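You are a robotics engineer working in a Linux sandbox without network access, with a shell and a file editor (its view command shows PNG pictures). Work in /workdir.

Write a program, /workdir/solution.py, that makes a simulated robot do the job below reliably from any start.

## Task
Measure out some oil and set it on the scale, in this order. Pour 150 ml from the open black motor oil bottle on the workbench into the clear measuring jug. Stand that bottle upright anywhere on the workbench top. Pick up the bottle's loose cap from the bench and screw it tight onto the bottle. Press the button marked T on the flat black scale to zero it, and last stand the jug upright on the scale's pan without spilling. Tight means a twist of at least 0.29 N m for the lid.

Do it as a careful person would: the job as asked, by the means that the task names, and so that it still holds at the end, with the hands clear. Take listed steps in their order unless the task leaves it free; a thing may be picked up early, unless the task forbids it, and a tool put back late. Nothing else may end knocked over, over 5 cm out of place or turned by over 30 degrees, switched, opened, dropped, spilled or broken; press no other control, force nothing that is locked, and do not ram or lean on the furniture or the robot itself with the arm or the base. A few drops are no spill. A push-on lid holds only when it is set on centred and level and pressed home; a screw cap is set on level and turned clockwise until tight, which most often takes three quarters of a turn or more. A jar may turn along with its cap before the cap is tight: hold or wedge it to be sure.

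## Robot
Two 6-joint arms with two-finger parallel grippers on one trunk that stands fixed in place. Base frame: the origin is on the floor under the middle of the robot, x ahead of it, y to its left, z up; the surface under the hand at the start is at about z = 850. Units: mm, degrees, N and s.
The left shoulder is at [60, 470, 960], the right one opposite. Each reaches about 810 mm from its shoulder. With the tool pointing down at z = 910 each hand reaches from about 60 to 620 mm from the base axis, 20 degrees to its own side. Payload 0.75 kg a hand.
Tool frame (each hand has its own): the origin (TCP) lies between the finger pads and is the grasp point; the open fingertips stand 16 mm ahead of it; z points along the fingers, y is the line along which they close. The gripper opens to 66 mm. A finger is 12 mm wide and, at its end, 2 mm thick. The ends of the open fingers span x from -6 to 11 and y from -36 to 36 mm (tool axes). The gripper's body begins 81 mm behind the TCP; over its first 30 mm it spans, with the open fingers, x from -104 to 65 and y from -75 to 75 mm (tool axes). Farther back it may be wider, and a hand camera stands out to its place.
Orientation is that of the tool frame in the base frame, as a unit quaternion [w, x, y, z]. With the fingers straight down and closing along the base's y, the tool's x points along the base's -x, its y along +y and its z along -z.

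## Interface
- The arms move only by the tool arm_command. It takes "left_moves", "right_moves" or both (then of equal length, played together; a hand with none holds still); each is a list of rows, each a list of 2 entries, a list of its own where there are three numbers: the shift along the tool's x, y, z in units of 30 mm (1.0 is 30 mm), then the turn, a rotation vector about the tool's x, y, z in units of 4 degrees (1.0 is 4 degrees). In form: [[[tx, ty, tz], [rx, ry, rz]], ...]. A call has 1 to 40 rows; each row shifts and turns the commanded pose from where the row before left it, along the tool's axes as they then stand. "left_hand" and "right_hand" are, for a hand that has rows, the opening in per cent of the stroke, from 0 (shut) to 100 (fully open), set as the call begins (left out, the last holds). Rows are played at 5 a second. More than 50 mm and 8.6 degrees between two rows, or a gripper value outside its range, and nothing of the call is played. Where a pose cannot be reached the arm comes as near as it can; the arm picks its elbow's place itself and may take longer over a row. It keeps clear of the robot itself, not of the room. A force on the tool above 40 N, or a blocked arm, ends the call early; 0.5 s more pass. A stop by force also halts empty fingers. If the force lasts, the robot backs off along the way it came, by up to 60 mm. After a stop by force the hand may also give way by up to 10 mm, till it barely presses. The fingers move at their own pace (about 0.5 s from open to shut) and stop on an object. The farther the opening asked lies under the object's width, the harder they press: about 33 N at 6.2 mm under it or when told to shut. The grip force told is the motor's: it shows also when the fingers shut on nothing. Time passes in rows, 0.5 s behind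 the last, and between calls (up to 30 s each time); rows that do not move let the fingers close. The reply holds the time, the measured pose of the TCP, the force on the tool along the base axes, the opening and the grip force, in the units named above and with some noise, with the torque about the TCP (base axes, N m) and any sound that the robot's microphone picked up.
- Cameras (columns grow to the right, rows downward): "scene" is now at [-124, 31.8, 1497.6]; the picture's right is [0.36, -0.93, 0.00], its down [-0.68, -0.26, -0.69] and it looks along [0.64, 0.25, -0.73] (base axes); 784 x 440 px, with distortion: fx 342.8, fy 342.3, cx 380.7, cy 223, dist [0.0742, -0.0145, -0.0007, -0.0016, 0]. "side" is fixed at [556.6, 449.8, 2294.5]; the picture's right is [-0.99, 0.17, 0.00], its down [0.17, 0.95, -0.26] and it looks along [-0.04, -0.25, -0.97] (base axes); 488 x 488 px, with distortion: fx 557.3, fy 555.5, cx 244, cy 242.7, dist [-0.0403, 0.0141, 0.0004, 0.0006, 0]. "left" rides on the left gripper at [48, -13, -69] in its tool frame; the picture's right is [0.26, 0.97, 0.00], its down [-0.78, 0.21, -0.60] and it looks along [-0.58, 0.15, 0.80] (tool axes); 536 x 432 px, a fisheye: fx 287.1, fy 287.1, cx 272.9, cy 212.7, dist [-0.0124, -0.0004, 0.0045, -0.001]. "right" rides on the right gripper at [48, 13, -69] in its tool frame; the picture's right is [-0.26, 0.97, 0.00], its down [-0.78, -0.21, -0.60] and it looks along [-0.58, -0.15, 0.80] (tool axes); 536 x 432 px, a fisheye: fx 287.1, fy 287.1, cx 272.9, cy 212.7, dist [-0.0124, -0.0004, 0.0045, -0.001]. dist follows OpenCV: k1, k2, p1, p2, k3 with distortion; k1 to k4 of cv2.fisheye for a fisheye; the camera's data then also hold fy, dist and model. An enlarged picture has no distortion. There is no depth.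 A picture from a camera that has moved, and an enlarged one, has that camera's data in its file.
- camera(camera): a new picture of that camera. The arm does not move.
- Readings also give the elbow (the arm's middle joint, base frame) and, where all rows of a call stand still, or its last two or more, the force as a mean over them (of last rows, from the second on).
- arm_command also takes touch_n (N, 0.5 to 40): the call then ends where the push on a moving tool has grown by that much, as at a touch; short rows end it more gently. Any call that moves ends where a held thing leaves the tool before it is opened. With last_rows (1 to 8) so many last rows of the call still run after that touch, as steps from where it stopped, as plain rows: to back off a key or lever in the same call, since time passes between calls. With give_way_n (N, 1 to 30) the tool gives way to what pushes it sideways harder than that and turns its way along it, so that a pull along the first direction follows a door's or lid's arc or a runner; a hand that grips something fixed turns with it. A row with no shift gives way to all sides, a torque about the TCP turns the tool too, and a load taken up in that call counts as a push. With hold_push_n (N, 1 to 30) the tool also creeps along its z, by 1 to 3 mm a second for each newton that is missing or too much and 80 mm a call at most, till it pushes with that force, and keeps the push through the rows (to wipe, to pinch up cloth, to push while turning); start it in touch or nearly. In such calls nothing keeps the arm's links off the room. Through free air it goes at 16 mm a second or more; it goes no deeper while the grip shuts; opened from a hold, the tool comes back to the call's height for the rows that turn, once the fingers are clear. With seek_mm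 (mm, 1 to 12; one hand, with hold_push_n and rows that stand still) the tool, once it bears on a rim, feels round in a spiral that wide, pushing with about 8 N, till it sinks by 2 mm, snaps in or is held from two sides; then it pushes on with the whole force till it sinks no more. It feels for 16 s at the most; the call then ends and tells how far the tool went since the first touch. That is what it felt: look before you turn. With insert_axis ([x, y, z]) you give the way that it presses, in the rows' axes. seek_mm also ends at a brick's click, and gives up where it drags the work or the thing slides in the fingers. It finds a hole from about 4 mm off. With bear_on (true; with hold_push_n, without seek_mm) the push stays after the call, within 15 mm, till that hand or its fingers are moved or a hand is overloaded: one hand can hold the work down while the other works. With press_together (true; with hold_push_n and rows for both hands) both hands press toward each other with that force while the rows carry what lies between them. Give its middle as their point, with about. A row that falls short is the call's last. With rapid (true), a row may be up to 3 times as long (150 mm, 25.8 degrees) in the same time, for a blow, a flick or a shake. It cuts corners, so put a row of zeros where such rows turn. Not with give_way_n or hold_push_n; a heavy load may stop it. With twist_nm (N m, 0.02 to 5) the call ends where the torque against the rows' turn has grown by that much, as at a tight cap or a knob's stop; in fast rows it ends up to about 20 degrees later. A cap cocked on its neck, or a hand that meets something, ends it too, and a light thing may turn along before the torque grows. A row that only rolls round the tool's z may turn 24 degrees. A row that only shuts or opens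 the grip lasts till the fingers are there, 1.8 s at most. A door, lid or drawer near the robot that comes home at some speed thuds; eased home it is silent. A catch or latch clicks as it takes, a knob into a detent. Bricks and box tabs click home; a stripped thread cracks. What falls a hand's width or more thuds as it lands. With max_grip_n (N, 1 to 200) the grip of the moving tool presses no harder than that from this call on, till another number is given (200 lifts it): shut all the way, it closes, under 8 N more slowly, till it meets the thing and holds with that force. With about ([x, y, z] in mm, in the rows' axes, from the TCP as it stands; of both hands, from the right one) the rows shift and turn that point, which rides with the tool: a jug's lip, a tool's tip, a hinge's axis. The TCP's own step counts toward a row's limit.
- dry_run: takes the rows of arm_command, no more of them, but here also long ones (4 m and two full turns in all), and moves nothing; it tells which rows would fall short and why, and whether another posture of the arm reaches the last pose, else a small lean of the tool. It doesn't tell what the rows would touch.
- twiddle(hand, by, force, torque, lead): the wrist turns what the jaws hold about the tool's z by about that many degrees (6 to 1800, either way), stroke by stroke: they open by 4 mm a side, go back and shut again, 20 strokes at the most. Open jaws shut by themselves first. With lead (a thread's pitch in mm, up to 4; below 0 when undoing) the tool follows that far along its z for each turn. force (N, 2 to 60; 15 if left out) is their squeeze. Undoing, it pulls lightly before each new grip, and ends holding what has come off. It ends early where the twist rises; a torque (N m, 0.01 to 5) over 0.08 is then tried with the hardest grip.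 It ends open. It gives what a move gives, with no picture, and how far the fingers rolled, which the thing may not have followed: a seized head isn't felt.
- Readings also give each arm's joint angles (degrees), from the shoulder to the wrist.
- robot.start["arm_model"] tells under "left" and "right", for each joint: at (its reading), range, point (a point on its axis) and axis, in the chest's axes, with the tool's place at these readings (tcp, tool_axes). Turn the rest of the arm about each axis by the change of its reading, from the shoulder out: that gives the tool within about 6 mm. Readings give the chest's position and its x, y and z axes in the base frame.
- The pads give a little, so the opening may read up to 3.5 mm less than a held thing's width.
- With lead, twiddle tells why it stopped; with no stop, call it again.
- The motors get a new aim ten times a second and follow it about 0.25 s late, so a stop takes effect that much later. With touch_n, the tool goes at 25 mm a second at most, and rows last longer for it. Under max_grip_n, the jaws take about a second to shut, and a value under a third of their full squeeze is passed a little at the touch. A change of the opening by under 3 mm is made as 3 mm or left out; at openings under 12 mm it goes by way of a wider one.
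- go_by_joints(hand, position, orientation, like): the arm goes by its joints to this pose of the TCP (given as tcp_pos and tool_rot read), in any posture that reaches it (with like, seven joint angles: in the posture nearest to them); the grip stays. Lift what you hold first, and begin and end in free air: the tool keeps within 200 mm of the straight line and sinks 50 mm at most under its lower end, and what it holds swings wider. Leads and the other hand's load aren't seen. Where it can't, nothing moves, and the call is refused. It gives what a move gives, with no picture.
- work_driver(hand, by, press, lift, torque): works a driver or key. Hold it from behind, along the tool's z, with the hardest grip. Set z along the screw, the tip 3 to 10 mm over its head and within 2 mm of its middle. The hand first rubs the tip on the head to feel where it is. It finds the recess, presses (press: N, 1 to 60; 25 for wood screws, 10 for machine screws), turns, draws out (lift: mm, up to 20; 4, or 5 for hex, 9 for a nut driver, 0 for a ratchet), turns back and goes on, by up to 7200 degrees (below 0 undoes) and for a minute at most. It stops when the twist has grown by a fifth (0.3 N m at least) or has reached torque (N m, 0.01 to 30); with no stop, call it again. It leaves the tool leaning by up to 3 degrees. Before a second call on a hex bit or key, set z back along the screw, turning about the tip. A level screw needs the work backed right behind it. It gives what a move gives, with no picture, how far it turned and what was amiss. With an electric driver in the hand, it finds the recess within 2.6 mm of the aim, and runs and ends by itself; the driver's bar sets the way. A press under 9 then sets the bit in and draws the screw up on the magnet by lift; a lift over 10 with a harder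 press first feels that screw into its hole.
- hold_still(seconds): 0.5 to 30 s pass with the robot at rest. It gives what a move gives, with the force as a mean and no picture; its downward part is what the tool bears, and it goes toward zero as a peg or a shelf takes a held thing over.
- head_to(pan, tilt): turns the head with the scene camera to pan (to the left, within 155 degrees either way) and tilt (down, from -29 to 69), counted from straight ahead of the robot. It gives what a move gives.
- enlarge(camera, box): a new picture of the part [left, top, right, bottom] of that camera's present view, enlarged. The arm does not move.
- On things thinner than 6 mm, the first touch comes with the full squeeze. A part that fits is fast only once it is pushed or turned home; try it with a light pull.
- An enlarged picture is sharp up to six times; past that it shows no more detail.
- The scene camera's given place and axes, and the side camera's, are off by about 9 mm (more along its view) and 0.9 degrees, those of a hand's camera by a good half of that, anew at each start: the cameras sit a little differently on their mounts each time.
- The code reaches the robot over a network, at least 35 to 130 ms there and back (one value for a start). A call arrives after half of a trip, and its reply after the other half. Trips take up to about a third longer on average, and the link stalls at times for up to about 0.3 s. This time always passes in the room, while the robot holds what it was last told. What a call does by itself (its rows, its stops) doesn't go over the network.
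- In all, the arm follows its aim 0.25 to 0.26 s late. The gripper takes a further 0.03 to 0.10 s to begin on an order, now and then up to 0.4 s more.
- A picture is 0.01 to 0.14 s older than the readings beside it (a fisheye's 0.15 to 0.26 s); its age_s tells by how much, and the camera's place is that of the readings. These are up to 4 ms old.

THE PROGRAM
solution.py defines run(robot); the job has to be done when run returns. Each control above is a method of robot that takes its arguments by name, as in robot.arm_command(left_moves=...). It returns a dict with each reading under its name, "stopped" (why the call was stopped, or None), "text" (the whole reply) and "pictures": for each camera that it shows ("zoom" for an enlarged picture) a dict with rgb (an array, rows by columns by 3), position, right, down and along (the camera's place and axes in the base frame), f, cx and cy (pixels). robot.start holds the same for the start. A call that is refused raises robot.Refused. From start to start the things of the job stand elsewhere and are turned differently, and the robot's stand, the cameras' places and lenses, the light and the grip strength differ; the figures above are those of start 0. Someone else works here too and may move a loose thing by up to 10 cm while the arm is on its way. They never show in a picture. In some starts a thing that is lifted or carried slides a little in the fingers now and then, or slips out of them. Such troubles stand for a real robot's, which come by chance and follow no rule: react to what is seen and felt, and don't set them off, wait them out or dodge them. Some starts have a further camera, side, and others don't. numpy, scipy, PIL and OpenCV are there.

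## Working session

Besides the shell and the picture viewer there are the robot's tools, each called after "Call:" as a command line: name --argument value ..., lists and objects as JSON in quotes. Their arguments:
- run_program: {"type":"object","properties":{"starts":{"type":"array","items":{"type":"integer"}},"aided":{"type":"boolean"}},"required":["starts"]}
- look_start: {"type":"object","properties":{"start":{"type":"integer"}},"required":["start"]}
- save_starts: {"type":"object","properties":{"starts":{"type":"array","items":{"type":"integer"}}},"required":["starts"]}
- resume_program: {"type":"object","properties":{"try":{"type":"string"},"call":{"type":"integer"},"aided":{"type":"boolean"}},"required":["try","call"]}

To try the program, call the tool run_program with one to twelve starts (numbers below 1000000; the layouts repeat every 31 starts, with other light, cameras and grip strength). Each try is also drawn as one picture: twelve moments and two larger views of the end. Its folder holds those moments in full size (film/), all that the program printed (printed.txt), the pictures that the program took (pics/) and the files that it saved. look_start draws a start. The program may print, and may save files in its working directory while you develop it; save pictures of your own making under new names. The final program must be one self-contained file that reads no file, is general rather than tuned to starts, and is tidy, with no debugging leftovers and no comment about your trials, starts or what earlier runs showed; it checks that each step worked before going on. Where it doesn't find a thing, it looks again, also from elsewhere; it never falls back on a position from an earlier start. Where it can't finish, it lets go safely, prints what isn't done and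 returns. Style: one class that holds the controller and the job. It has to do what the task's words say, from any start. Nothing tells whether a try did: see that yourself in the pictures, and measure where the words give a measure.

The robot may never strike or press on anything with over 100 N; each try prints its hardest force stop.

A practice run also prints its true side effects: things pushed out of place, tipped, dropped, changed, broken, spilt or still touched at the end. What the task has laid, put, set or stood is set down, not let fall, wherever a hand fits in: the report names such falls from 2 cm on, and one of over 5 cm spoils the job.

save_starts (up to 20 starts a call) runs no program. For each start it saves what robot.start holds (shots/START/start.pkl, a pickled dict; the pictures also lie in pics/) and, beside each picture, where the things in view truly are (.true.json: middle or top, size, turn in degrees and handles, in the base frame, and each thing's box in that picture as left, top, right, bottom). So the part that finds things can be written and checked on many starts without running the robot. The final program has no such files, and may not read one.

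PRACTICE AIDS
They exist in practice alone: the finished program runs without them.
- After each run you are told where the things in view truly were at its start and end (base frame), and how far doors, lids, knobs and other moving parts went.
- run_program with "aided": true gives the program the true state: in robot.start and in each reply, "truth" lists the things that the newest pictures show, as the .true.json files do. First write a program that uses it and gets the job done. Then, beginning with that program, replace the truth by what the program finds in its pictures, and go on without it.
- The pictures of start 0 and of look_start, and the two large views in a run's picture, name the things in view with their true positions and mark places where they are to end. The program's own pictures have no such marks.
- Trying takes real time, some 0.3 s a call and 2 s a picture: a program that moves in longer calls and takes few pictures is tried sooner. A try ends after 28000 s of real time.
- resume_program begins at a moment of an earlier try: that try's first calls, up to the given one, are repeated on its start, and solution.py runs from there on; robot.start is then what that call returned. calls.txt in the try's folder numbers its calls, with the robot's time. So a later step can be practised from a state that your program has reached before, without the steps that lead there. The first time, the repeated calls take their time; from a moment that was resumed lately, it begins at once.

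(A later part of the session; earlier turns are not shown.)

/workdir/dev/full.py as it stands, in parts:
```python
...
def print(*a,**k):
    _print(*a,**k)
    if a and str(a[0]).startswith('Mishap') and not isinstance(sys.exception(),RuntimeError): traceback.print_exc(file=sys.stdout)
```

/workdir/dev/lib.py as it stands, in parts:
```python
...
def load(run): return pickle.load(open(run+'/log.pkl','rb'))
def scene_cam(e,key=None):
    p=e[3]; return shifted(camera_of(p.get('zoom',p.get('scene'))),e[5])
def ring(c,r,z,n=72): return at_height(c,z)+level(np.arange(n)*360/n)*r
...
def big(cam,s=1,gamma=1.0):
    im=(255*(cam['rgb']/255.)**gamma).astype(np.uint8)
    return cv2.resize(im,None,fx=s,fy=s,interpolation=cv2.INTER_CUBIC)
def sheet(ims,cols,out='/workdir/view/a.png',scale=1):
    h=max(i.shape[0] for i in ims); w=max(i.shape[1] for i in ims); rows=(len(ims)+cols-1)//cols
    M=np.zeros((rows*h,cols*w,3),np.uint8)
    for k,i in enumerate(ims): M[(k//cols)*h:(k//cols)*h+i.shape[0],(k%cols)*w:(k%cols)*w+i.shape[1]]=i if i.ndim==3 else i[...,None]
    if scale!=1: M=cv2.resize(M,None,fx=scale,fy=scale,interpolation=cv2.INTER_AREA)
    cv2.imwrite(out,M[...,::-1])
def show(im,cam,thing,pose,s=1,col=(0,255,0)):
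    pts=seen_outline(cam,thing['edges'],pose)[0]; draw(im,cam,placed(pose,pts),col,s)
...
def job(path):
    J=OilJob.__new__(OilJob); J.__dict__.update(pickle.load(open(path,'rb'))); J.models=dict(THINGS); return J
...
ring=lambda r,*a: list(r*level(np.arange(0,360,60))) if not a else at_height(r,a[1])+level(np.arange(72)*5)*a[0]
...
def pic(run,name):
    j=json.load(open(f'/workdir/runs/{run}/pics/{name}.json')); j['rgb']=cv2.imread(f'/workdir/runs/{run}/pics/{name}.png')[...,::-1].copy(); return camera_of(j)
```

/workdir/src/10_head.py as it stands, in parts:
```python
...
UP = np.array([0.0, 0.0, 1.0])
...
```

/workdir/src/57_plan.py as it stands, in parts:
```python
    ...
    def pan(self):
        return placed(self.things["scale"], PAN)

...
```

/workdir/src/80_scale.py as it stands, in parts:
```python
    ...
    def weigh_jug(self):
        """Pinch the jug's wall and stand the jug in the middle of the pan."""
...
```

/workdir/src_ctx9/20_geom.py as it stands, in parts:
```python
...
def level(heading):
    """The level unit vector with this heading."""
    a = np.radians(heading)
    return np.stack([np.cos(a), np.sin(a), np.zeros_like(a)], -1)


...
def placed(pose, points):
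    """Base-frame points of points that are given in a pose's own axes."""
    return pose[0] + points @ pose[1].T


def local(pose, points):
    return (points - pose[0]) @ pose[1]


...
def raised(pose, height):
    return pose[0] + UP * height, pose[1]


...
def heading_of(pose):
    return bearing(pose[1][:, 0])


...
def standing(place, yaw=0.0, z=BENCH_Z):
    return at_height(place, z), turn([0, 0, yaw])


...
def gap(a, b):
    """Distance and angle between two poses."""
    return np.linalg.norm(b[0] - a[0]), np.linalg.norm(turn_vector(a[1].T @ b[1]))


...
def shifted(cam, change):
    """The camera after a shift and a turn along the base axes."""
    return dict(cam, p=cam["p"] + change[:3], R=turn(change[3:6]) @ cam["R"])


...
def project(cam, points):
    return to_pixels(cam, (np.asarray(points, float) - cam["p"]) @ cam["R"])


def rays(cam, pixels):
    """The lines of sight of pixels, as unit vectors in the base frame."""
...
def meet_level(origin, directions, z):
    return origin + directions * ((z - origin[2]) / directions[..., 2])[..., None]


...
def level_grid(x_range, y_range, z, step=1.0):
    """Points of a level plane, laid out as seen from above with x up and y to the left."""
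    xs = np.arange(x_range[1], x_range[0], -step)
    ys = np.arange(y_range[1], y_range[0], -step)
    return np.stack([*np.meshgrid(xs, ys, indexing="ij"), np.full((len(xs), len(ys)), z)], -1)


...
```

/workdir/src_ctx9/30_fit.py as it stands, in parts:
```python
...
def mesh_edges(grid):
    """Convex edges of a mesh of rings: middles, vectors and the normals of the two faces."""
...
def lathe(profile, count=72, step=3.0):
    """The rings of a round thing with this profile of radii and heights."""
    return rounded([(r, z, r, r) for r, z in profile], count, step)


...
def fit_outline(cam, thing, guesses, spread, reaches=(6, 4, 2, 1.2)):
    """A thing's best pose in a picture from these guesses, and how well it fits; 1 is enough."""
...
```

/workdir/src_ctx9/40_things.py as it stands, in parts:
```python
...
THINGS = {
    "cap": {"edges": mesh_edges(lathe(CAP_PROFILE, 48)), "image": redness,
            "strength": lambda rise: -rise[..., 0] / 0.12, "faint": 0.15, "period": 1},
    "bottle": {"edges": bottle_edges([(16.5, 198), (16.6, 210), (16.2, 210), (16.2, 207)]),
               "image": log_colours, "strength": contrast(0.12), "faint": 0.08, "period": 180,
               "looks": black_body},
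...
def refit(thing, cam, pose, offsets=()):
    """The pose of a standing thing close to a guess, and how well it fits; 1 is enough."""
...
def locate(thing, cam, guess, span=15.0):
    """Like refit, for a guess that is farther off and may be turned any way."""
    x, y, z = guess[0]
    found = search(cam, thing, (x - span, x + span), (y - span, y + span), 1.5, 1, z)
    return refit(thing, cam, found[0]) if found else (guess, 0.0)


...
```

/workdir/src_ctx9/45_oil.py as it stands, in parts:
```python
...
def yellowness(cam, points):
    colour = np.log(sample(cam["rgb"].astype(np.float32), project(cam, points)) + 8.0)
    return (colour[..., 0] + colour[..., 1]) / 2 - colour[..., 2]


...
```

View /workdir/view/a.png

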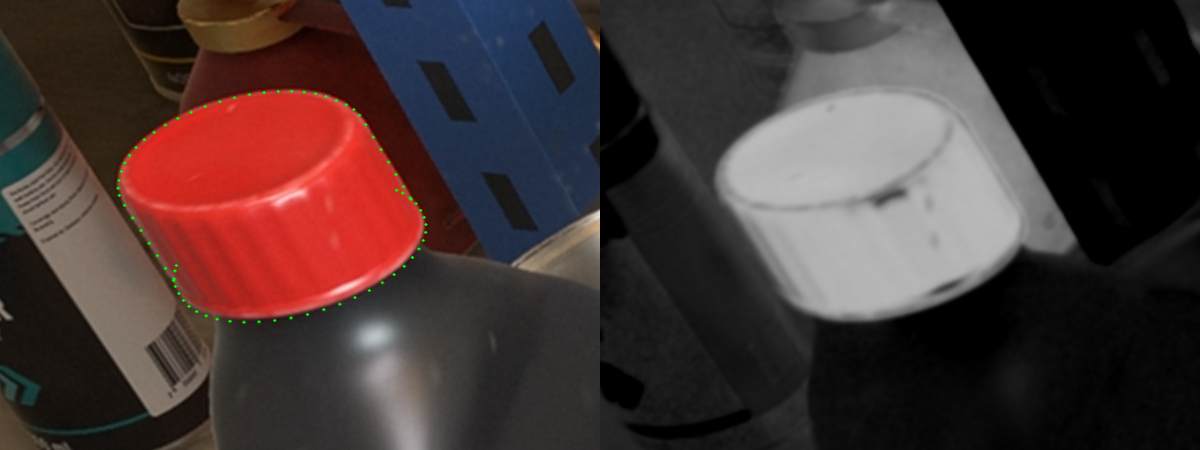

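```bash
cd /workdir && cat > dev/v65.py <<'EOF'
exec(open('/workdir/dev/lib.py').read())
R='039_start1013'
c=pic(R,'285_zoom'); b,f=locate(THINGS['bottle'],c,standing([430,610],18),25); print(b[0],heading_of(b),f)
guess=raised(standing(b[0]),206)
p,f=fit_outline(c,THINGS['cap'],[raised(guess,z) for z in (0,8,16)],[1,1,8,0,0,0]); print(p[0],f)
EOF
python3 dev/v65.py; for r in 1022 995; do echo $r; ls runs/039_start$r/pics | grep png | sed 's/.png//' | tr '\n' ' '; echo; done; awk '$1>60 && $1<175' runs/039_start1022/calls.txt | awk '{printf "%s:%s:%s ",$1,$2,substr($4,1,4)}'
```

```text
[440.12 604.49 850.  ] 20.41582063193866 1.8952811343363805
[ 440.06  604.61 1078.41] 0.3409741199433979
1022
000_left 000_right 000_scene 000_side 005_scene 006_zoom 007_zoom 008_zoom 009_zoom 010_zoom 011_zoom 014_left 018_left 022_left 026_left 029_left 033_left 037_left 041_left 045_left 050_right 054_right 057_right 061_right 065_right 068_right 072_right 076_right 080_right 082_scene 083_scene 084_zoom 085_zoom 086_zoom 087_zoom 088_scene 089_zoom 090_zoom 091_zoom 092_zoom 093_scene 094_zoom 095_zoom 096_zoom 098_zoom 099_scene 100_zoom 101_zoom 102_zoom 103_zoom 108_zoom 110_left 118_zoom 119_zoom 120_zoom 121_zoom 133_zoom 134_zoom 135_scene 136_zoom 137_zoom 138_zoom 139_zoom 140_zoom 141_zoom 145_zoom 147_left 150_zoom 162_zoom 163_zoom 165_zoom 166_zoom 170_zoom 171_zoom 175_zoom 177_zoom 179_zoom 181_zoom 183_zoom 185_zoom 187_zoom 190_zoom 192_zoom 194_zoom 196_zoom 198_zoom 200_zoom 202_zoom 204_zoom 206_zoom 208_zoom 210_zoom 213_zoom 215_zoom 217_zoom 219_zoom 221_zoom 223_zoom 225_zoom 227_zoom 229_zoom 233_zoom 236_zoom 238_zoom 239_zoom 240_zoom 241_zoom 244_zoom 254_zoom 255_zoom 256_zoom 257_zoom 258_zoom 259_zoom 260_zoom 266_zoom 268_left 284_left 303_zoom 304_zoom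 306_zoom 307_zoom 308_zoom 313_zoom 315_left 323_zoom 324_zoom 325_zoom 329_zoom 339_zoom 344_right 361_left 389_zoom 390_zoom 391_zoom 392_zoom 396_zoom 398_right 406_zoom 407_zoom 408_zoom 412_zoom 414_right 423_zoom 424_zoom 425_zoom 427_zoom 428_zoom 438_zoom 439_scene 440_zoom 441_zoom 442_zoom 443_zoom 444_zoom 451_zoom 452_zoom 
995
000_left 000_right 000_scene 000_side 004_scene 005_zoom 006_zoom 007_zoom 008_zoom 009_zoom 010_zoom 013_left 017_left 021_left 025_left 028_left 032_left 036_left 040_left 044_left 049_right 053_right 057_right 060_right 064_right 068_right 071_right 075_right 079_right 081_scene 082_scene 083_zoom 084_zoom 085_zoom 086_zoom 087_scene 088_zoom 089_zoom 090_zoom 091_zoom 092_scene 093_zoom 094_zoom 095_zoom 097_zoom 098_scene 099_zoom 100_zoom 101_zoom 102_zoom 107_zoom 109_left 117_zoom 118_zoom 119_zoom 120_zoom 123_zoom 124_zoom 125_zoom 136_zoom 139_zoom 142_left 146_zoom 157_zoom 158_zoom 161_zoom 162_zoom 165_zoom 166_zoom 171_zoom 173_zoom 175_zoom 177_zoom 179_zoom 181_zoom 183_zoom 185_zoom 187_zoom 189_zoom 191_zoom 194_zoom 196_zoom 198_zoom 200_zoom 202_zoom 204_zoom 206_zoom 208_zoom 210_zoom 212_zoom 214_zoom 216_zoom 219_zoom 221_zoom 223_zoom 225_zoom 228_zoom 230_zoom 233_zoom 234_zoom 235_zoom 236_zoom 238_zoom 249_zoom 250_zoom 251_zoom 252_zoom 253_zoom 254_zoom 255_zoom 260_zoom 262_left 269_zoom 270_zoom 271_zoom 272_zoom 275_zoom 284_zoom 289_zoom 291_left 303_left 304_zoom 305_zoom 306_zoom 325_zoom 326_zoom 327_zoom 328_zoom 329_zoom 330_zoom 335_zoom 337_left 349_left 364_zoom 365_zoom 366_zoom 367_zoom 368_zoom 373_zoom 375_left 385_zoom 386_zoom 387_zoom 389_zoom 399_zoom 404_zoom 406_left 413_zoom 414_zoom 415_zoom 418_zoom 419_zoom 429_zoom 434_right 449_left 477_zoom 478_zoom 479_zoom 480_zoom 484_zoom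 486_right 496_zoom 497_zoom 498_zoom 503_zoom 505_left 513_zoom 514_zoom 515_zoom 517_zoom 518_zoom 528_zoom 529_scene 530_zoom 531_zoom 532_zoom 533_zoom 534_zoom 
61:91.7:hold 62:91.7:came 63:96.1:go_b 64:97.2:hold 65:97.2:came 66:100.6:go_b 67:108.0:came 68:108.1:came 69:108.3:enla 70:108.5:enla 71:108.6:enla 72:108.8:enla 73:109.0:came 74:111.3:enla 75:111.7:enla 76:112.1:enla 77:112.4:enla 78:113.0:came 79:117.8:enla 80:118.4:enla 81:119.0:enla 82:119.6:enla 83:120.2:came 84:123.5:enla 85:123.9:enla 86:124.4:enla 87:124.8:enla 88:127.1:arm_ 89:128.8:go_b 90:129.6:arm_ 91:129.7:enla 92:130.8:hold 93:130.8:came 94:131.9:arm_ 95:132.8:arm_ 96:133.8:arm_ 97:134.8:arm_ 98:136.7:arm_ 99:138.1:arm_ 100:138.2:enla 101:138.4:enla 102:138.5:enla 103:138.7:enla 104:141.3:arm_ 105:142.5:arm_ 106:144.4:arm_ 107:145.8:arm_ 108:146.8:arm_ 109:148.7:go_b 110:149.9:arm_ 111:151.3:arm_ 112:152.1:go_b 113:152.2:enla 114:152.4:enla 115:152.9:came 116:155.1:enla 117:155.5:enla 118:155.8:enla 119:156.2:enla 120:156.6:enla 121:157.0:enla 122:159.9:arm_ 123:161.7:go_b 124:161.8:enla 125:162.9:hold 126:163.0:came 127:166.2:go_b 128:167.4:arm_ 129:167.4:enla 130:169.1:arm_ 131:170.3:arm_ 132:171.5:arm_ 133:172.6:arm_ 134:174.0:arm_ 135:175.4:arm_ 136:177.3:arm_ 137:178.7:arm_ 138:179.7:arm_ 139:179.7:enla 140:180.0:enla 141:185.0:arm_ 142:185.0:enla 143:185.3:enla 144:190.8:arm_ 145:191.8:arm_ 146:191.8:enla 147:192.2:enla 148:193.8:arm_ 149:194.6:arm_ 150:195.4:arm_ 151:195.4:enla 152:196.3:arm_ 153:196.3:enla 154:197.2:arm_ 155:197.2:enla 156:198.1:arm_ 157:198.2:enla 158:199.0:arm_ 159:199.1:enla 160:199.9:arm_ 161:200.0:enla 162:200.8:arm_ 163:200.9:enla 164:201.8:arm_ 165:201.8:enla 166:202.7:arm_ 167:202.7:enla 168:203.6:arm_ 169:203.6:enla 170:204.4:arm_ 171:204.5:enla 172:205.3:arm_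 173:205.4:enla 174:206.2:arm_ 
```

View /workdir/runs/039_start1022/film.png

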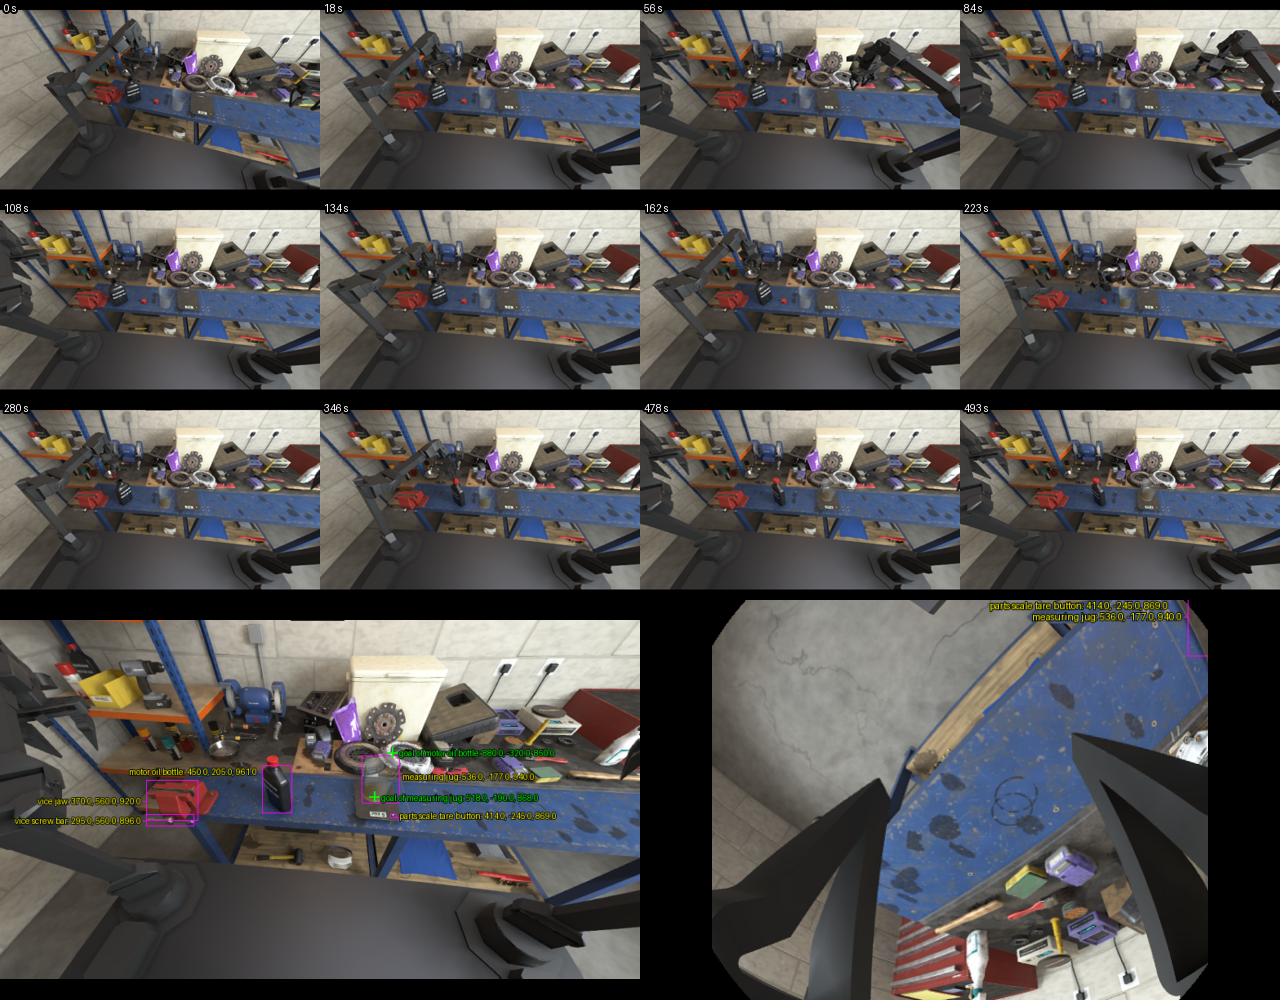

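```bash
cd /workdir && cat > dev/pics.py <<'EOF'
import sys,cv2,numpy as np,glob
run=sys.argv[1]; scale=float(sys.argv[2]); cols=int(sys.argv[3]); ims=[]
for n in sys.argv[4:]:
    f=glob.glob(f'/workdir/runs/{run}/pics/{int(n):03d}_*.png')[0]; im=cv2.imread(f); cv2.putText(im,n,(5,25),0,0.9,(0,255,255),2); ims.append(im)
h=max(i.shape[0] for i in ims); w=max(i.shape[1] for i in ims)
ims=[cv2.copyMakeBorder(i,0,h-i.shape[0],0,w-i.shape[1],0) for i in ims]
while len(ims)%cols: ims.append(ims[0]*0)
M=np.vstack([np.hstack(ims[i:i+cols]) for i in range(0,len(ims),cols)])
cv2.imwrite('/workdir/view/a.png',cv2.resize(M,None,fx=scale,fy=scale,interpolation=cv2.INTER_AREA))
EOF
python3 dev/pics.py 039_start1022 0.62 3 108 118 134 438 444 452
```

```text
(no output)
```

View /workdir/view/a.png

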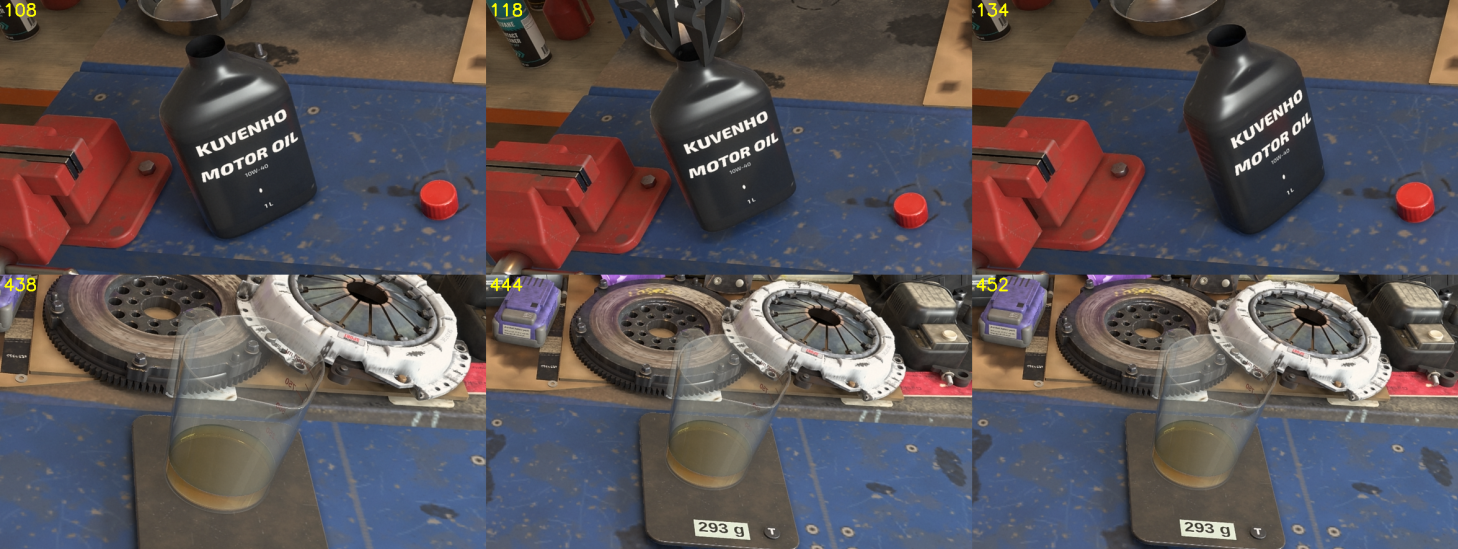

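```bash
cd /workdir && python3 dev/pics.py 039_start995 0.8 3 291 303 325 337 349 364; awk '$1>255 && $1<325' runs/039_start995/calls.txt | awk '{printf "%s:%s:%s ",$1,$2,substr($4,1,4)}'; grep -h "part \[3, 3, 3\]" runs/03[3-8]*/out.txt | awk '{print $NF}' | sort -n | tr '\n' ' '
```

```text
256:284.5:arm_ 257:286.6:go_b 258:289.1:arm_ 259:289.2:enla 260:290.3:hold 261:290.3:came 262:291.3:arm_ 263:292.3:arm_ 264:293.3:arm_ 265:294.2:arm_ 266:296.2:arm_ 267:297.6:arm_ 268:301.4:arm_ 269:303.8:go_b 270:304.5:arm_ 271:305.6:hold 272:305.6:came 273:305.7:enla 274:305.9:enla 275:306.0:enla 276:307.4:arm_ 277:308.3:arm_ 278:310.6:go_b 279:313.4:arm_ 280:314.5:arm_ 281:315.3:arm_ 282:316.8:arm_ 283:318.0:arm_ 284:320.4:arm_ 285:321.5:arm_ 286:322.9:arm_ 287:324.2:arm_ 288:328.0:arm_ 289:330.1:go_b 290:331.2:arm_ 291:332.5:arm_ 292:333.4:go_b 293:333.4:enla 294:333.8:enla 295:333.9:enla 296:334.1:enla 297:334.4:enla 298:334.8:enla 299:336.9:arm_ 300:339.0:go_b 301:341.6:arm_ 302:341.7:enla 303:342.8:hold 304:342.8:came 305:343.9:arm_ 306:344.8:arm_ 307:345.8:arm_ 308:346.8:arm_ 309:348.7:arm_ 310:350.1:arm_ 311:353.9:arm_ 312:356.1:go_b 313:356.9:arm_ 314:357.9:hold 315:358.0:came 316:359.7:arm_ 317:360.7:arm_ 318:362.3:arm_ 319:363.0:arm_ 320:364.7:arm_ 321:365.9:arm_ 322:368.6:arm_ 323:376.4:arm_ 324:377.6:arm_ 0.87 0.92 0.93 1.03 1.04 1.06 1.07 1.09 1.10 1.11 1.14 1.14 1.14 1.16 1.16 1.16 1.17 1.18 1.18 1.19 1.19 1.25 1.25 
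```

View /workdir/view/a.png

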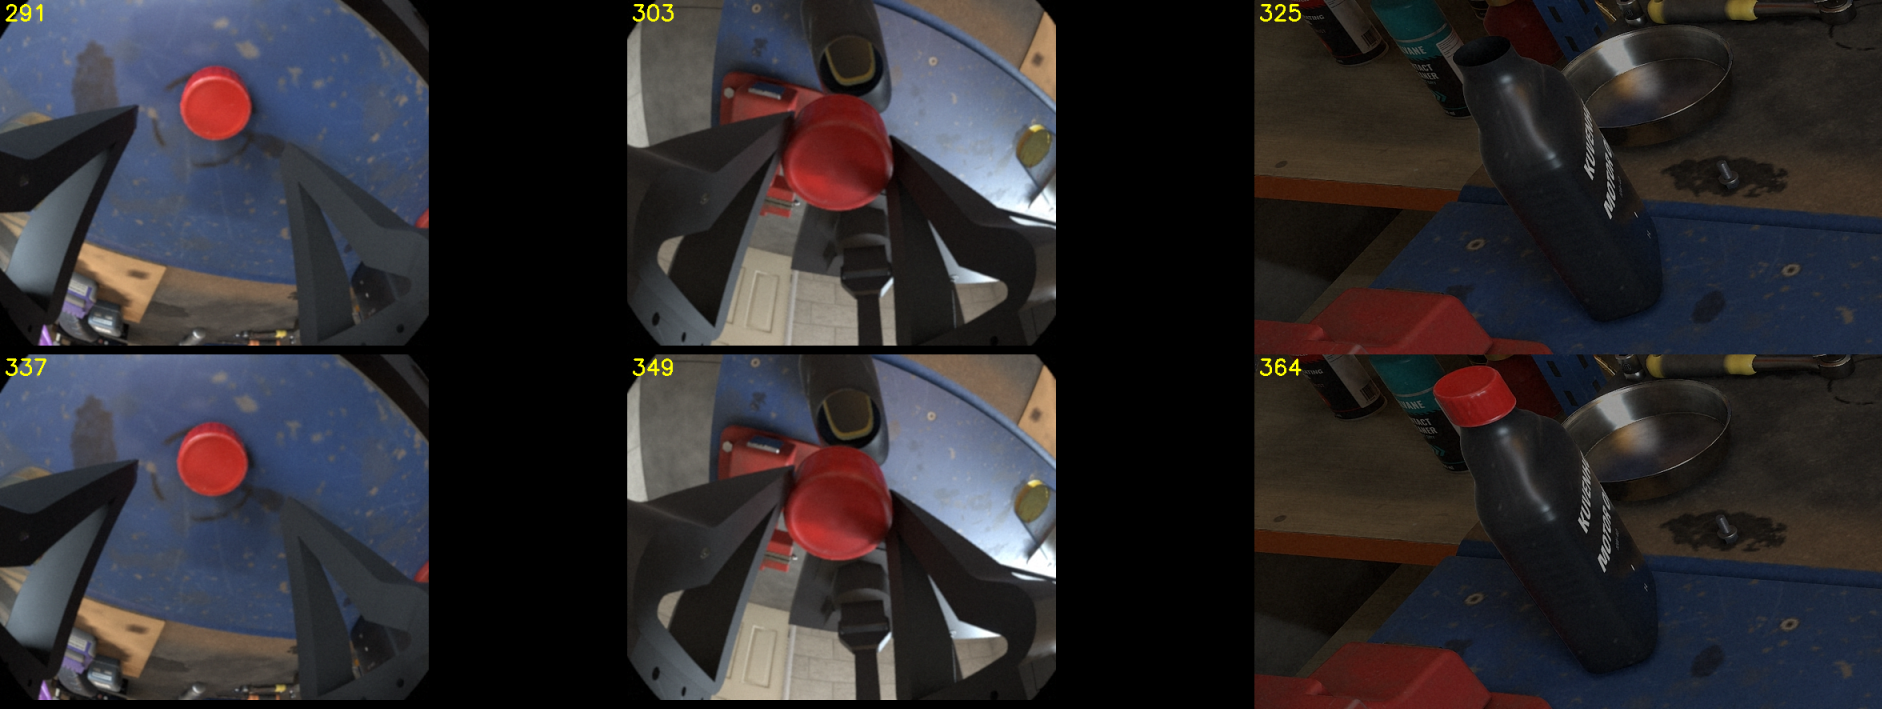

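```bash
cd /workdir && cat > dev/v66.py <<'EOF'
exec(open('/workdir/dev/lib.py').read())
ims=[]
for R,n in (('039_start995','303_left'),('039_start995','349_left'),('039_start1013','304_left'),('039_start1022','284_left')):
    c=pic(R,n)
    # tool pose from the camera's nominal mount
    M=np.array([[0.26,0.97,0],[-0.78,0.21,-0.60],[-0.58,0.15,0.80]]).T; u,_,v=np.linalg.svd(M); M=u@v
    T=c['R']@M.T; tcp=c['p']-T@[48,-13,-69]
    cap=(tcp-UP*18,np.eye(3))
    best=max([fit_outline(c,THINGS['cap'],[(cap[0]+o-UP*d,cap[1]) for d in (-6,0,6)],[3,3,3,2,2,0]) for o in [0]+ring(4)],key=lambda e:e[1])
    print(R,n,local((tcp,T),best[0][0]),best[1])
    im=big(c,2); show(im,c,THINGS['cap'],best[0],2); ims.append(im[100:650,250:800])
sheet(ims,4,scale=0.7)
EOF
python3 dev/v66.py; cat > dev/v67.py <<'EOF'
exec(open('/workdir/dev/lib.py').read())
for r in sorted(glob.glob('/workdir/runs/03[58]_*')):
    try: J=job(r+'/weigh_jug.pkl')
    except Exception: continue
    log=[e for e in load(r) if e[1]=='weigh_jug' and 'zoom' in e[3]]
    guess=standing(J.pan(),0,868); res=[]
    for e in (log[1],log[-1]):
        cam=scene_cam(e); p,f=locate(THINGS['jug'],cam,guess,25.)
        disc_=level(np.arange(0,360,10))*30*np.sqrt(np.linspace(.02,1,8))[:,None,None]
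        oil=np.median(yellowness(cam,guess[0]+UP*25+disc_)); ref=np.median(yellowness(cam,placed(J.things['scale'],level_grid((-60,-48),(-50,50),18,3.))))
        res+= [f,gap(p,guess)[0],oil-ref]
    print(r[-3:],np.round(res,2))
EOF
OMP_NUM_THREADS=1 python3 dev/v67.py
```

```text
039_start995 303_left [ 3.02 -4.   12.46] 0.7080937771826968
039_start995 349_left [ 3.16 -4.01 14.83] 0.7470885973523442
039_start1013 304_left [ 0.36 -2.28 22.82] 0.9472839317287315
039_start1022 284_left [ 3.6   2.67 12.63] 1.1414519297343655
157 [ 0.27 10.04 -0.    1.42  2.51  0.08]
158 [ 0.28 20.69 -0.    1.61 12.72  0.05]
159 [ 0.33 25.1  -0.01  1.45  3.33  0.1 ]
166 [ 0.37 26.01 -0.    1.21  5.96  0.09]
175 [ 0.18 31.56  0.01  1.05  4.69  0.17]
177 [ 0.31  8.25 -0.01  0.    0.    0.05]
179 [ 0.39 17.69  0.    1.48  1.47  0.13]
180 [ 0.3  27.93 -0.    1.71  1.15  0.03]
181 [ 0.28 26.05 -0.    1.47  5.88  0.11]
182 [ 0.37 15.22 -0.01  1.35  7.21  0.08]
170 [ 0.26  1.87 -0.    1.46  2.35  0.11]
177 [ 0.31  8.03 -0.01  1.15  6.06  0.08]
183 [ 0.16 27.83  0.01  1.25  6.63  0.07]
184 [ 0.45 20.88 -0.    1.45  1.67  0.08]
185 [ 0.18 30.6   0.01  1.02  2.42  0.15]
193 [ 0.23 27.39 -0.    1.59  5.4   0.13]
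194 [ 0.26 18.54 -0.    1.52  1.46  0.13]
196 [ 0.39 21.74 -0.01  1.47  1.85  0.09]
199 [ 0.22 22.91 -0.    1.48  9.74  0.05]
203 [ 0.21 17.56  0.01  1.38  3.03  0.13]
207 [ 0.37 20.98 -0.01  1.38 12.88  0.11]
```

View /workdir/view/a.png

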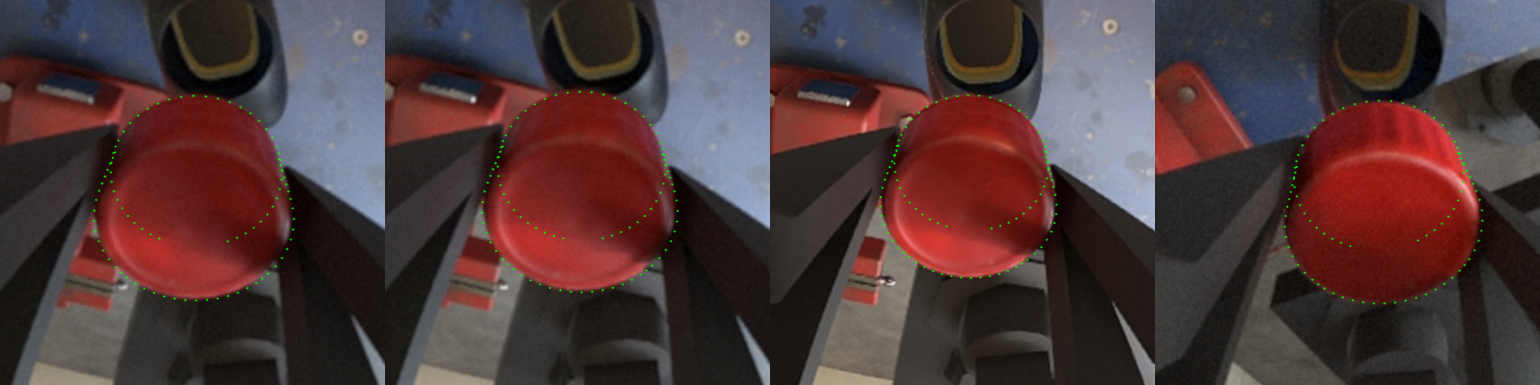

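```bash
cd /workdir && echo "bottle_by:"; grep -h "part \[5, 5, 2\]" runs/03[3-8]*/out.txt | awk '{print $NF}' | sort -n | head -24 | tr '\n' ' '; echo; echo held:;  grep -h "part \[4, 1.5, 4\]" runs/03[5-8]*/out.txt | awk '{print $NF}' | sort -n | head -24 | tr '\n' ' '; for n in cap bottle capped jug scale; do for c in head hand; do echo; echo -n "$n $c: "; grep -h "refit $n $c" runs/038*/out.txt | sed 's/.*fit=//' | awk '$1>0.55{print $1}' | sort -n | head -16 | tr '\n' ' '; done; done; grep -h readjug runs/038*/out.txt | sort | head -3
cat > dev/disp2.py <<'EOF'
import sys,glob,numpy as np,cv2
ims=[]
for r in sorted(glob.glob('/workdir/runs/'+sys.argv[1]+'_*')):
    f=sorted(glob.glob(r+'/pics/*_zoom.png'),key=lambda s:int(s.split('/')[-1].split('_')[0]))[-1]; im=cv2.imread(f)
    im=im[:440,200:584].copy(); im=cv2.copyMakeBorder(im,0,440-im.shape[0],0,0,0)
    im=(255*(im/255.)**0.75).astype(np.uint8)
    cv2.putText(im,r.split('start')[-1],(4,26),0,1,(0,255,255),2); ims.append(im)
while len(ims)%6: ims.append(ims[0]*0)
cv2.imwrite('/workdir/view/a.png',cv2.resize(np.vstack([np.hstack(ims[i:i+6]) for i in range(0,len(ims),6)]),None,fx=.66,fy=.66,interpolation=cv2.INTER_AREA))
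EOF
python3 dev/disp2.py 039
```

```text
bottle_by:
0.04 0.80 0.84 0.84 0.88 0.97 1.00 1.07 1.07 1.09 1.11 1.12 1.16 1.18 1.19 1.19 1.20 1.20 1.21 1.25 1.25 1.26 1.29 1.29 
held:
0.08 0.11 0.15 0.23 0.34 0.38 0.45 0.50 0.50 0.50 0.54 0.68 0.68 0.73 0.82 0.82 0.84 0.86 0.86 0.86 0.87 0.87 0.90 0.90 
cap head: 0.56 0.57 0.57 0.58 0.58 0.60 0.63 1.62 1.62 1.63 1.63 1.64 1.70 1.70 1.70 1.71 
cap hand: 1.32 1.32 1.35 1.36 1.37 1.38 1.38 1.41 1.42 1.44 1.46 1.55 
bottle head: 0.56 0.61 0.64 0.70 0.72 0.73 0.74 0.84 1.28 1.31 1.32 1.61 1.62 1.63 1.63 1.64 
bottle hand: 1.59 1.62 1.64 1.72 1.74 1.75 1.75 1.75 1.76 1.76 1.78 1.79 1.82 1.83 1.84 1.85 
capped head: 0.58 1.18 1.26 1.47 1.50 1.51 1.55 1.57 1.59 1.60 1.61 1.64 1.64 1.64 1.66 1.67 
capped hand: 1.42 1.58 1.58 1.61 1.63 1.64 1.64 1.66 1.68 1.69 1.72 1.78 
jug head: 0.56 0.57 0.59 0.63 0.64 0.65 0.67 0.67 0.68 0.73 0.74 0.75 0.80 1.02 1.04 1.15 
jug hand: 0.61 0.77 0.77 0.96 1.01 1.02 1.11 1.16 1.18 1.22 1.27 1.30 1.37 1.40 1.42 1.43 
scale head: 0.56 0.56 0.57 0.58 0.59 0.62 0.62 0.62 0.63 0.63 0.63 0.65 0.66 0.67 0.67 0.68 
scale hand: 0.98 1.09 1.11 1.12 1.14 1.14 1.16 1.18 1.23 1.23    ~ readjug 1.18
   ~ readjug 1.20
   ~ readjug 1.21
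```

View /workdir/view/a.png

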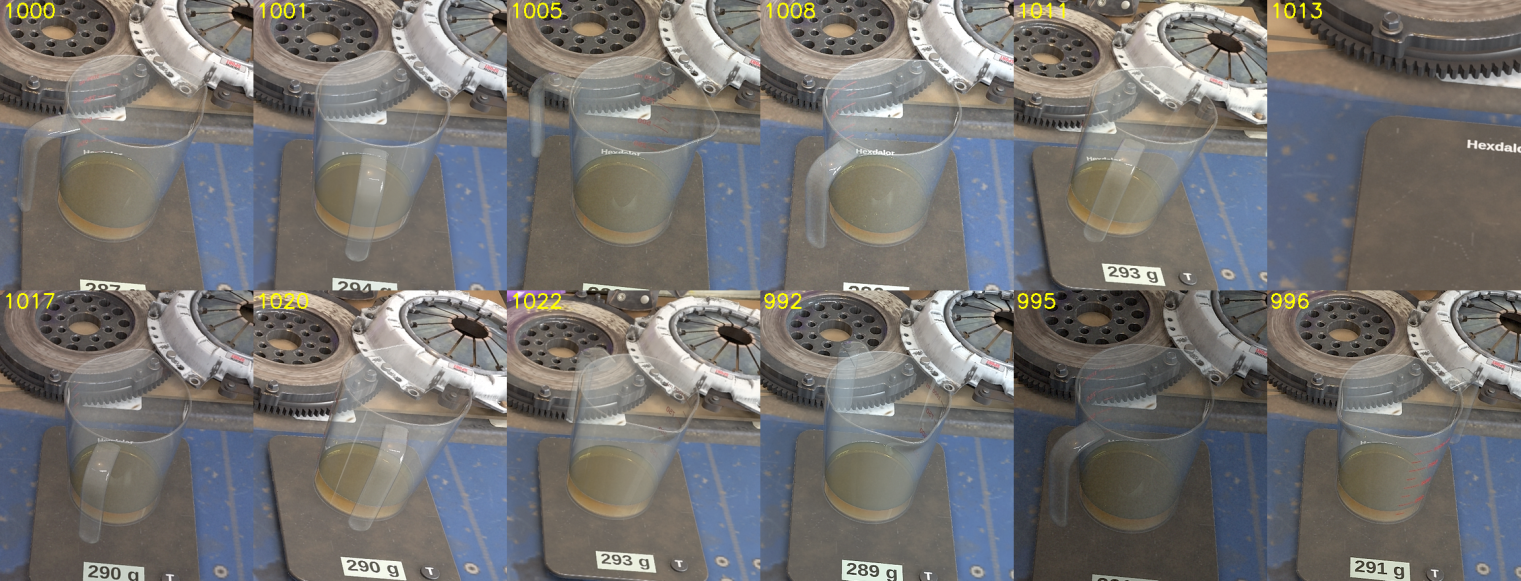

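```bash
cd /workdir && cat > dev/v68.py <<'EOF'
exec(open('/workdir/dev/lib.py').read())
oil=mesh_edges(lathe([(0.1,4.5),(47.4,4.5),(48.9,25),(0.1,25)],96,50))
FILLED=dict(THINGS['jug'],edges=np.concatenate([THINGS['jug']['edges'],oil]))
rng=np.random.default_rng(0); F={'a':[],'b':[]}
def test(tag,cam,pose):
    a=refit(THINGS['jug'],cam,pose); b=refit(FILLED,cam,pose)
    print(tag,round(cam['f'][0]),'plain %.2f filled %.2f'%(a[1],b[1]),(b[0][0]-a[0][0])[:2])
    for _ in range(10):
        g=(a[0][0]+rng.uniform(20,100)*level(rng.uniform(0,360)),a[0][1])
        for k,m in (('a',THINGS['jug']),('b',FILLED)):
            p,f=refit(m,cam,g); F[k].append((f,gap(p,g)[0],gap(p,a[0])[0]))
for r in sorted(glob.glob('/workdir/runs/039_*')):
    R=r.split('/')[-1]
    if '1013' in R: continue
    f=sorted(glob.glob(r+'/pics/*_zoom.png'),key=lambda s:int(s.split('/')[-1].split('_')[0]))[-1].split('/')[-1][:-4]
    cam=pic(R,f); c=meet_level(cam['p'],rays(cam,[392,220]),868+72)
    p,_=locate(THINGS['jug'],cam,standing(c,0,868),30.); test(R,cam,p)
for k,v in F.items():
    v=np.array(v); v=v[v[:,2]>5]; print(k,np.sort(v[:,0])[-5:],np.sort(v[v[:,1]<9,0])[-5:],np.sort(v[v[:,1]<3,0])[-5:])
EOF
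OMP_NUM_THREADS=1 python3 dev/v68.py
```

```text
039_start1000 1246 plain 1.32 filled 1.37 [ 0.52 -0.04]
039_start1001 1222 plain 1.37 filled 1.40 [-4.17  0.89]
039_start1005 1218 plain 1.42 filled 1.50 [-0.12  0.16]
039_start1008 1178 plain 1.37 filled 1.27 [-0.92  0.12]
039_start1011 1177 plain 1.41 filled 1.46 [-0.06  1.9 ]
039_start1017 1087 plain 1.36 filled 1.51 [-3.74  0.79]
039_start1020 1216 plain 1.27 filled 1.38 [ 1.39 -0.43]
039_start1022 1168 plain 1.18 filled 1.39 [-1.43 -0.73]
039_start992 1143 plain 1.18 filled 1.46 [-4.26  0.84]
039_start995 1214 plain 1.36 filled 1.40 [-0.07 -0.37]
039_start996 1132 plain 1.08 filled 1.19 [-0.04  0.2 ]
a [0.36 0.39 0.4  0.54 0.73] [0.36 0.39 0.4  0.54 0.73] [0.26 0.29 0.3  0.39 0.4 ]
b [0.29 0.3  0.37 0.49 0.73] [0.29 0.3  0.37 0.49 0.73] [0.24 0.26 0.27 0.29 0.3 ]
```

```bash
cd /workdir && cat > dev/v69.py <<'EOF'
exec(open('/workdir/dev/lib.py').read())
oil=mesh_edges(lathe([(0.1,4.5),(47.4,4.5),(48.9,25),(0.1,25)],96,50))
FILLED=dict(THINGS['jug'],edges=np.concatenate([THINGS['jug']['edges'],oil]))
rng=np.random.default_rng(0)
for n in ('438_zoom','444_zoom','452_zoom'):
    cam=pic('039_start1022',n); c=meet_level(cam['p'],rays(cam,[392,220]),868+72)
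    for k in range(4):
        g=standing(c+rng.normal(0,5,3),0,868); row=[]
        for m in (THINGS['jug'],FILLED):
            p,f=locate(m,cam,g,25.); row.append(f"{p[0][:2]} {heading_of(p):.0f} {f:.2f}")
        print(n,row)
EOF
OMP_NUM_THREADS=1 python3 dev/v69.py
```

```text
438_zoom ['[ 533.39 -184.51] 25 1.29', '[ 532.72 -185.4 ] 26 1.39']
438_zoom ['[ 533.38 -184.51] 25 1.29', '[ 532.72 -185.39] 26 1.39']
438_zoom ['[ 533.5  -184.45] 20 1.16', '[ 532.72 -185.39] 26 1.39']
438_zoom ['[ 533.38 -184.51] 25 1.29', '[ 532.72 -185.41] 26 1.39']
444_zoom ['[ 533.34 -184.36] 25 1.26', '[ 533.09 -184.71] 25 1.39']
444_zoom ['[ 533.35 -184.36] 25 1.26', '[ 533.1  -184.67] 25 1.39']
444_zoom ['[ 533.88 -184.33] 25 1.23', '[ 533.09 -184.67] 25 1.38']
444_zoom ['[ 533.32 -184.37] 25 1.26', '[ 533.06 -184.82] 25 1.39']
452_zoom ['[ 533.39 -184.33] 25 1.25', '[ 532.94 -185.11] 25 1.38']
452_zoom ['[ 533.82 -184.34] 25 1.22', '[ 532.84 -185.34] 25 1.36']
452_zoom ['[ 533.38 -184.33] 25 1.25', '[ 532.9  -185.18] 25 1.38']
452_zoom ['[ 533.39 -184.33] 25 1.25', '[ 532.82 -185.42] 130 1.24']
```

```bash
cd /workdir && cat > dev/v70.py <<'EOF'
exec(open('/workdir/dev/lib.py').read())
oil=mesh_edges(lathe([(0.1,4.5),(47.4,4.5),(48.9,25),(0.1,25)],96,50))
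FILLED=dict(THINGS['jug'],edges=np.concatenate([THINGS['jug']['edges'],oil]))
rng=np.random.default_rng(0)
cam0=pic('039_start1022','444_zoom'); uv=project(cam0,[533.3,-184.4,868])
for k in range(24):
    cam=shifted(cam0,rng.normal(0,1,6)*[5,5,9,.5,.5,.5]); c=meet_level(cam['p'],rays(cam,[392,220]),868+72); t=meet_level(cam['p'],rays(cam,uv),868)
    g=standing(c+rng.normal(0,3,3),0,868); row=[]
    for m in (THINGS['jug'],FILLED):
        p,f=locate(m,cam,g,25.); row.append(f"{(p[0]-t)[:2].round()} {heading_of(p):.0f} {f:.2f} gap {gap(p,g)[0]:.0f}")
    print(row)
EOF
OMP_NUM_THREADS=1 python3 dev/v70.py
```

```text
['[ 4. -2.] 27 1.18 gap 17', '[ 1. -2.] 27 1.31 gap 19']
['[4. 1.] 25 1.14 gap 17', '[-0. -0.] 26 1.21 gap 19']
['[-1. -1.] 20 1.14 gap 21', '[-1. -1.] 25 1.41 gap 21']
['[ 3. -0.] 25 1.18 gap 18', '[0. 1.] 25 1.30 gap 20']
['[ 3. -2.] 27 1.19 gap 18', '[ 2. -2.] 131 1.18 gap 20']
['[ 4. -3.] 21 1.22 gap 15', '[ 4. -2.] 22 1.19 gap 15']
['[ 3. -2.] 21 1.10 gap 19', '[ 1. -1.] 141 1.18 gap 21']
['[ 6. -3.] -176 0.99 gap 12', '[ 1. -2.] 25 1.12 gap 13']
['[10. -2.] 28 1.05 gap 10', '[ 3. -1.] 28 1.15 gap 16']
['[ 6. -2.] -152 0.83 gap 16', '[ 6. -2.] -176 0.98 gap 16']
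['[-0.  0.] 25 1.16 gap 20', '[-0. -0.] 26 1.29 gap 20']
['[ 3. -2.] 27 1.10 gap 17', '[ 2. -1.] 142 1.13 gap 18']
['[-1. -0.] 25 1.19 gap 21', '[-0. -1.] 25 1.35 gap 21']
['[ 4. -3.] 21 1.12 gap 14', '[ 0. -0.] 25 1.34 gap 18']
['[ 1. -0.] 20 1.06 gap 15', '[-1. -1.] 129 1.12 gap 16']
['[5. 1.] 26 1.22 gap 17', '[4. 1.] 26 1.19 gap 17']
['[ 6. -2.] -161 1.01 gap 12', '[ 0. -1.] 26 1.08 gap 15']
['[ 6. -2.] 24 1.05 gap 11', '[ 5. -2.] -162 1.00 gap 11']
['[ 4. -2.] 25 1.16 gap 20', '[ 3. -2.] 26 1.24 gap 20']
['[ 2. -0.] 24 1.21 gap 25', '[-0. -0.] 24 1.38 gap 26']
['[ 4. -2.] 27 1.17 gap 12', '[ 1. -1.] 27 1.29 gap 14']
['[ 6. -3.] -175 1.04 gap 18', '[ 1. -2.] 25 1.06 gap 22']
['[ 1. -0.] 20 1.06 gap 21', '[-0. -2.] 17 1.19 gap 21']
['[ 6. -2.] 25 1.13 gap 16', '[ 1. -0.] 24 1.32 gap 20']
```

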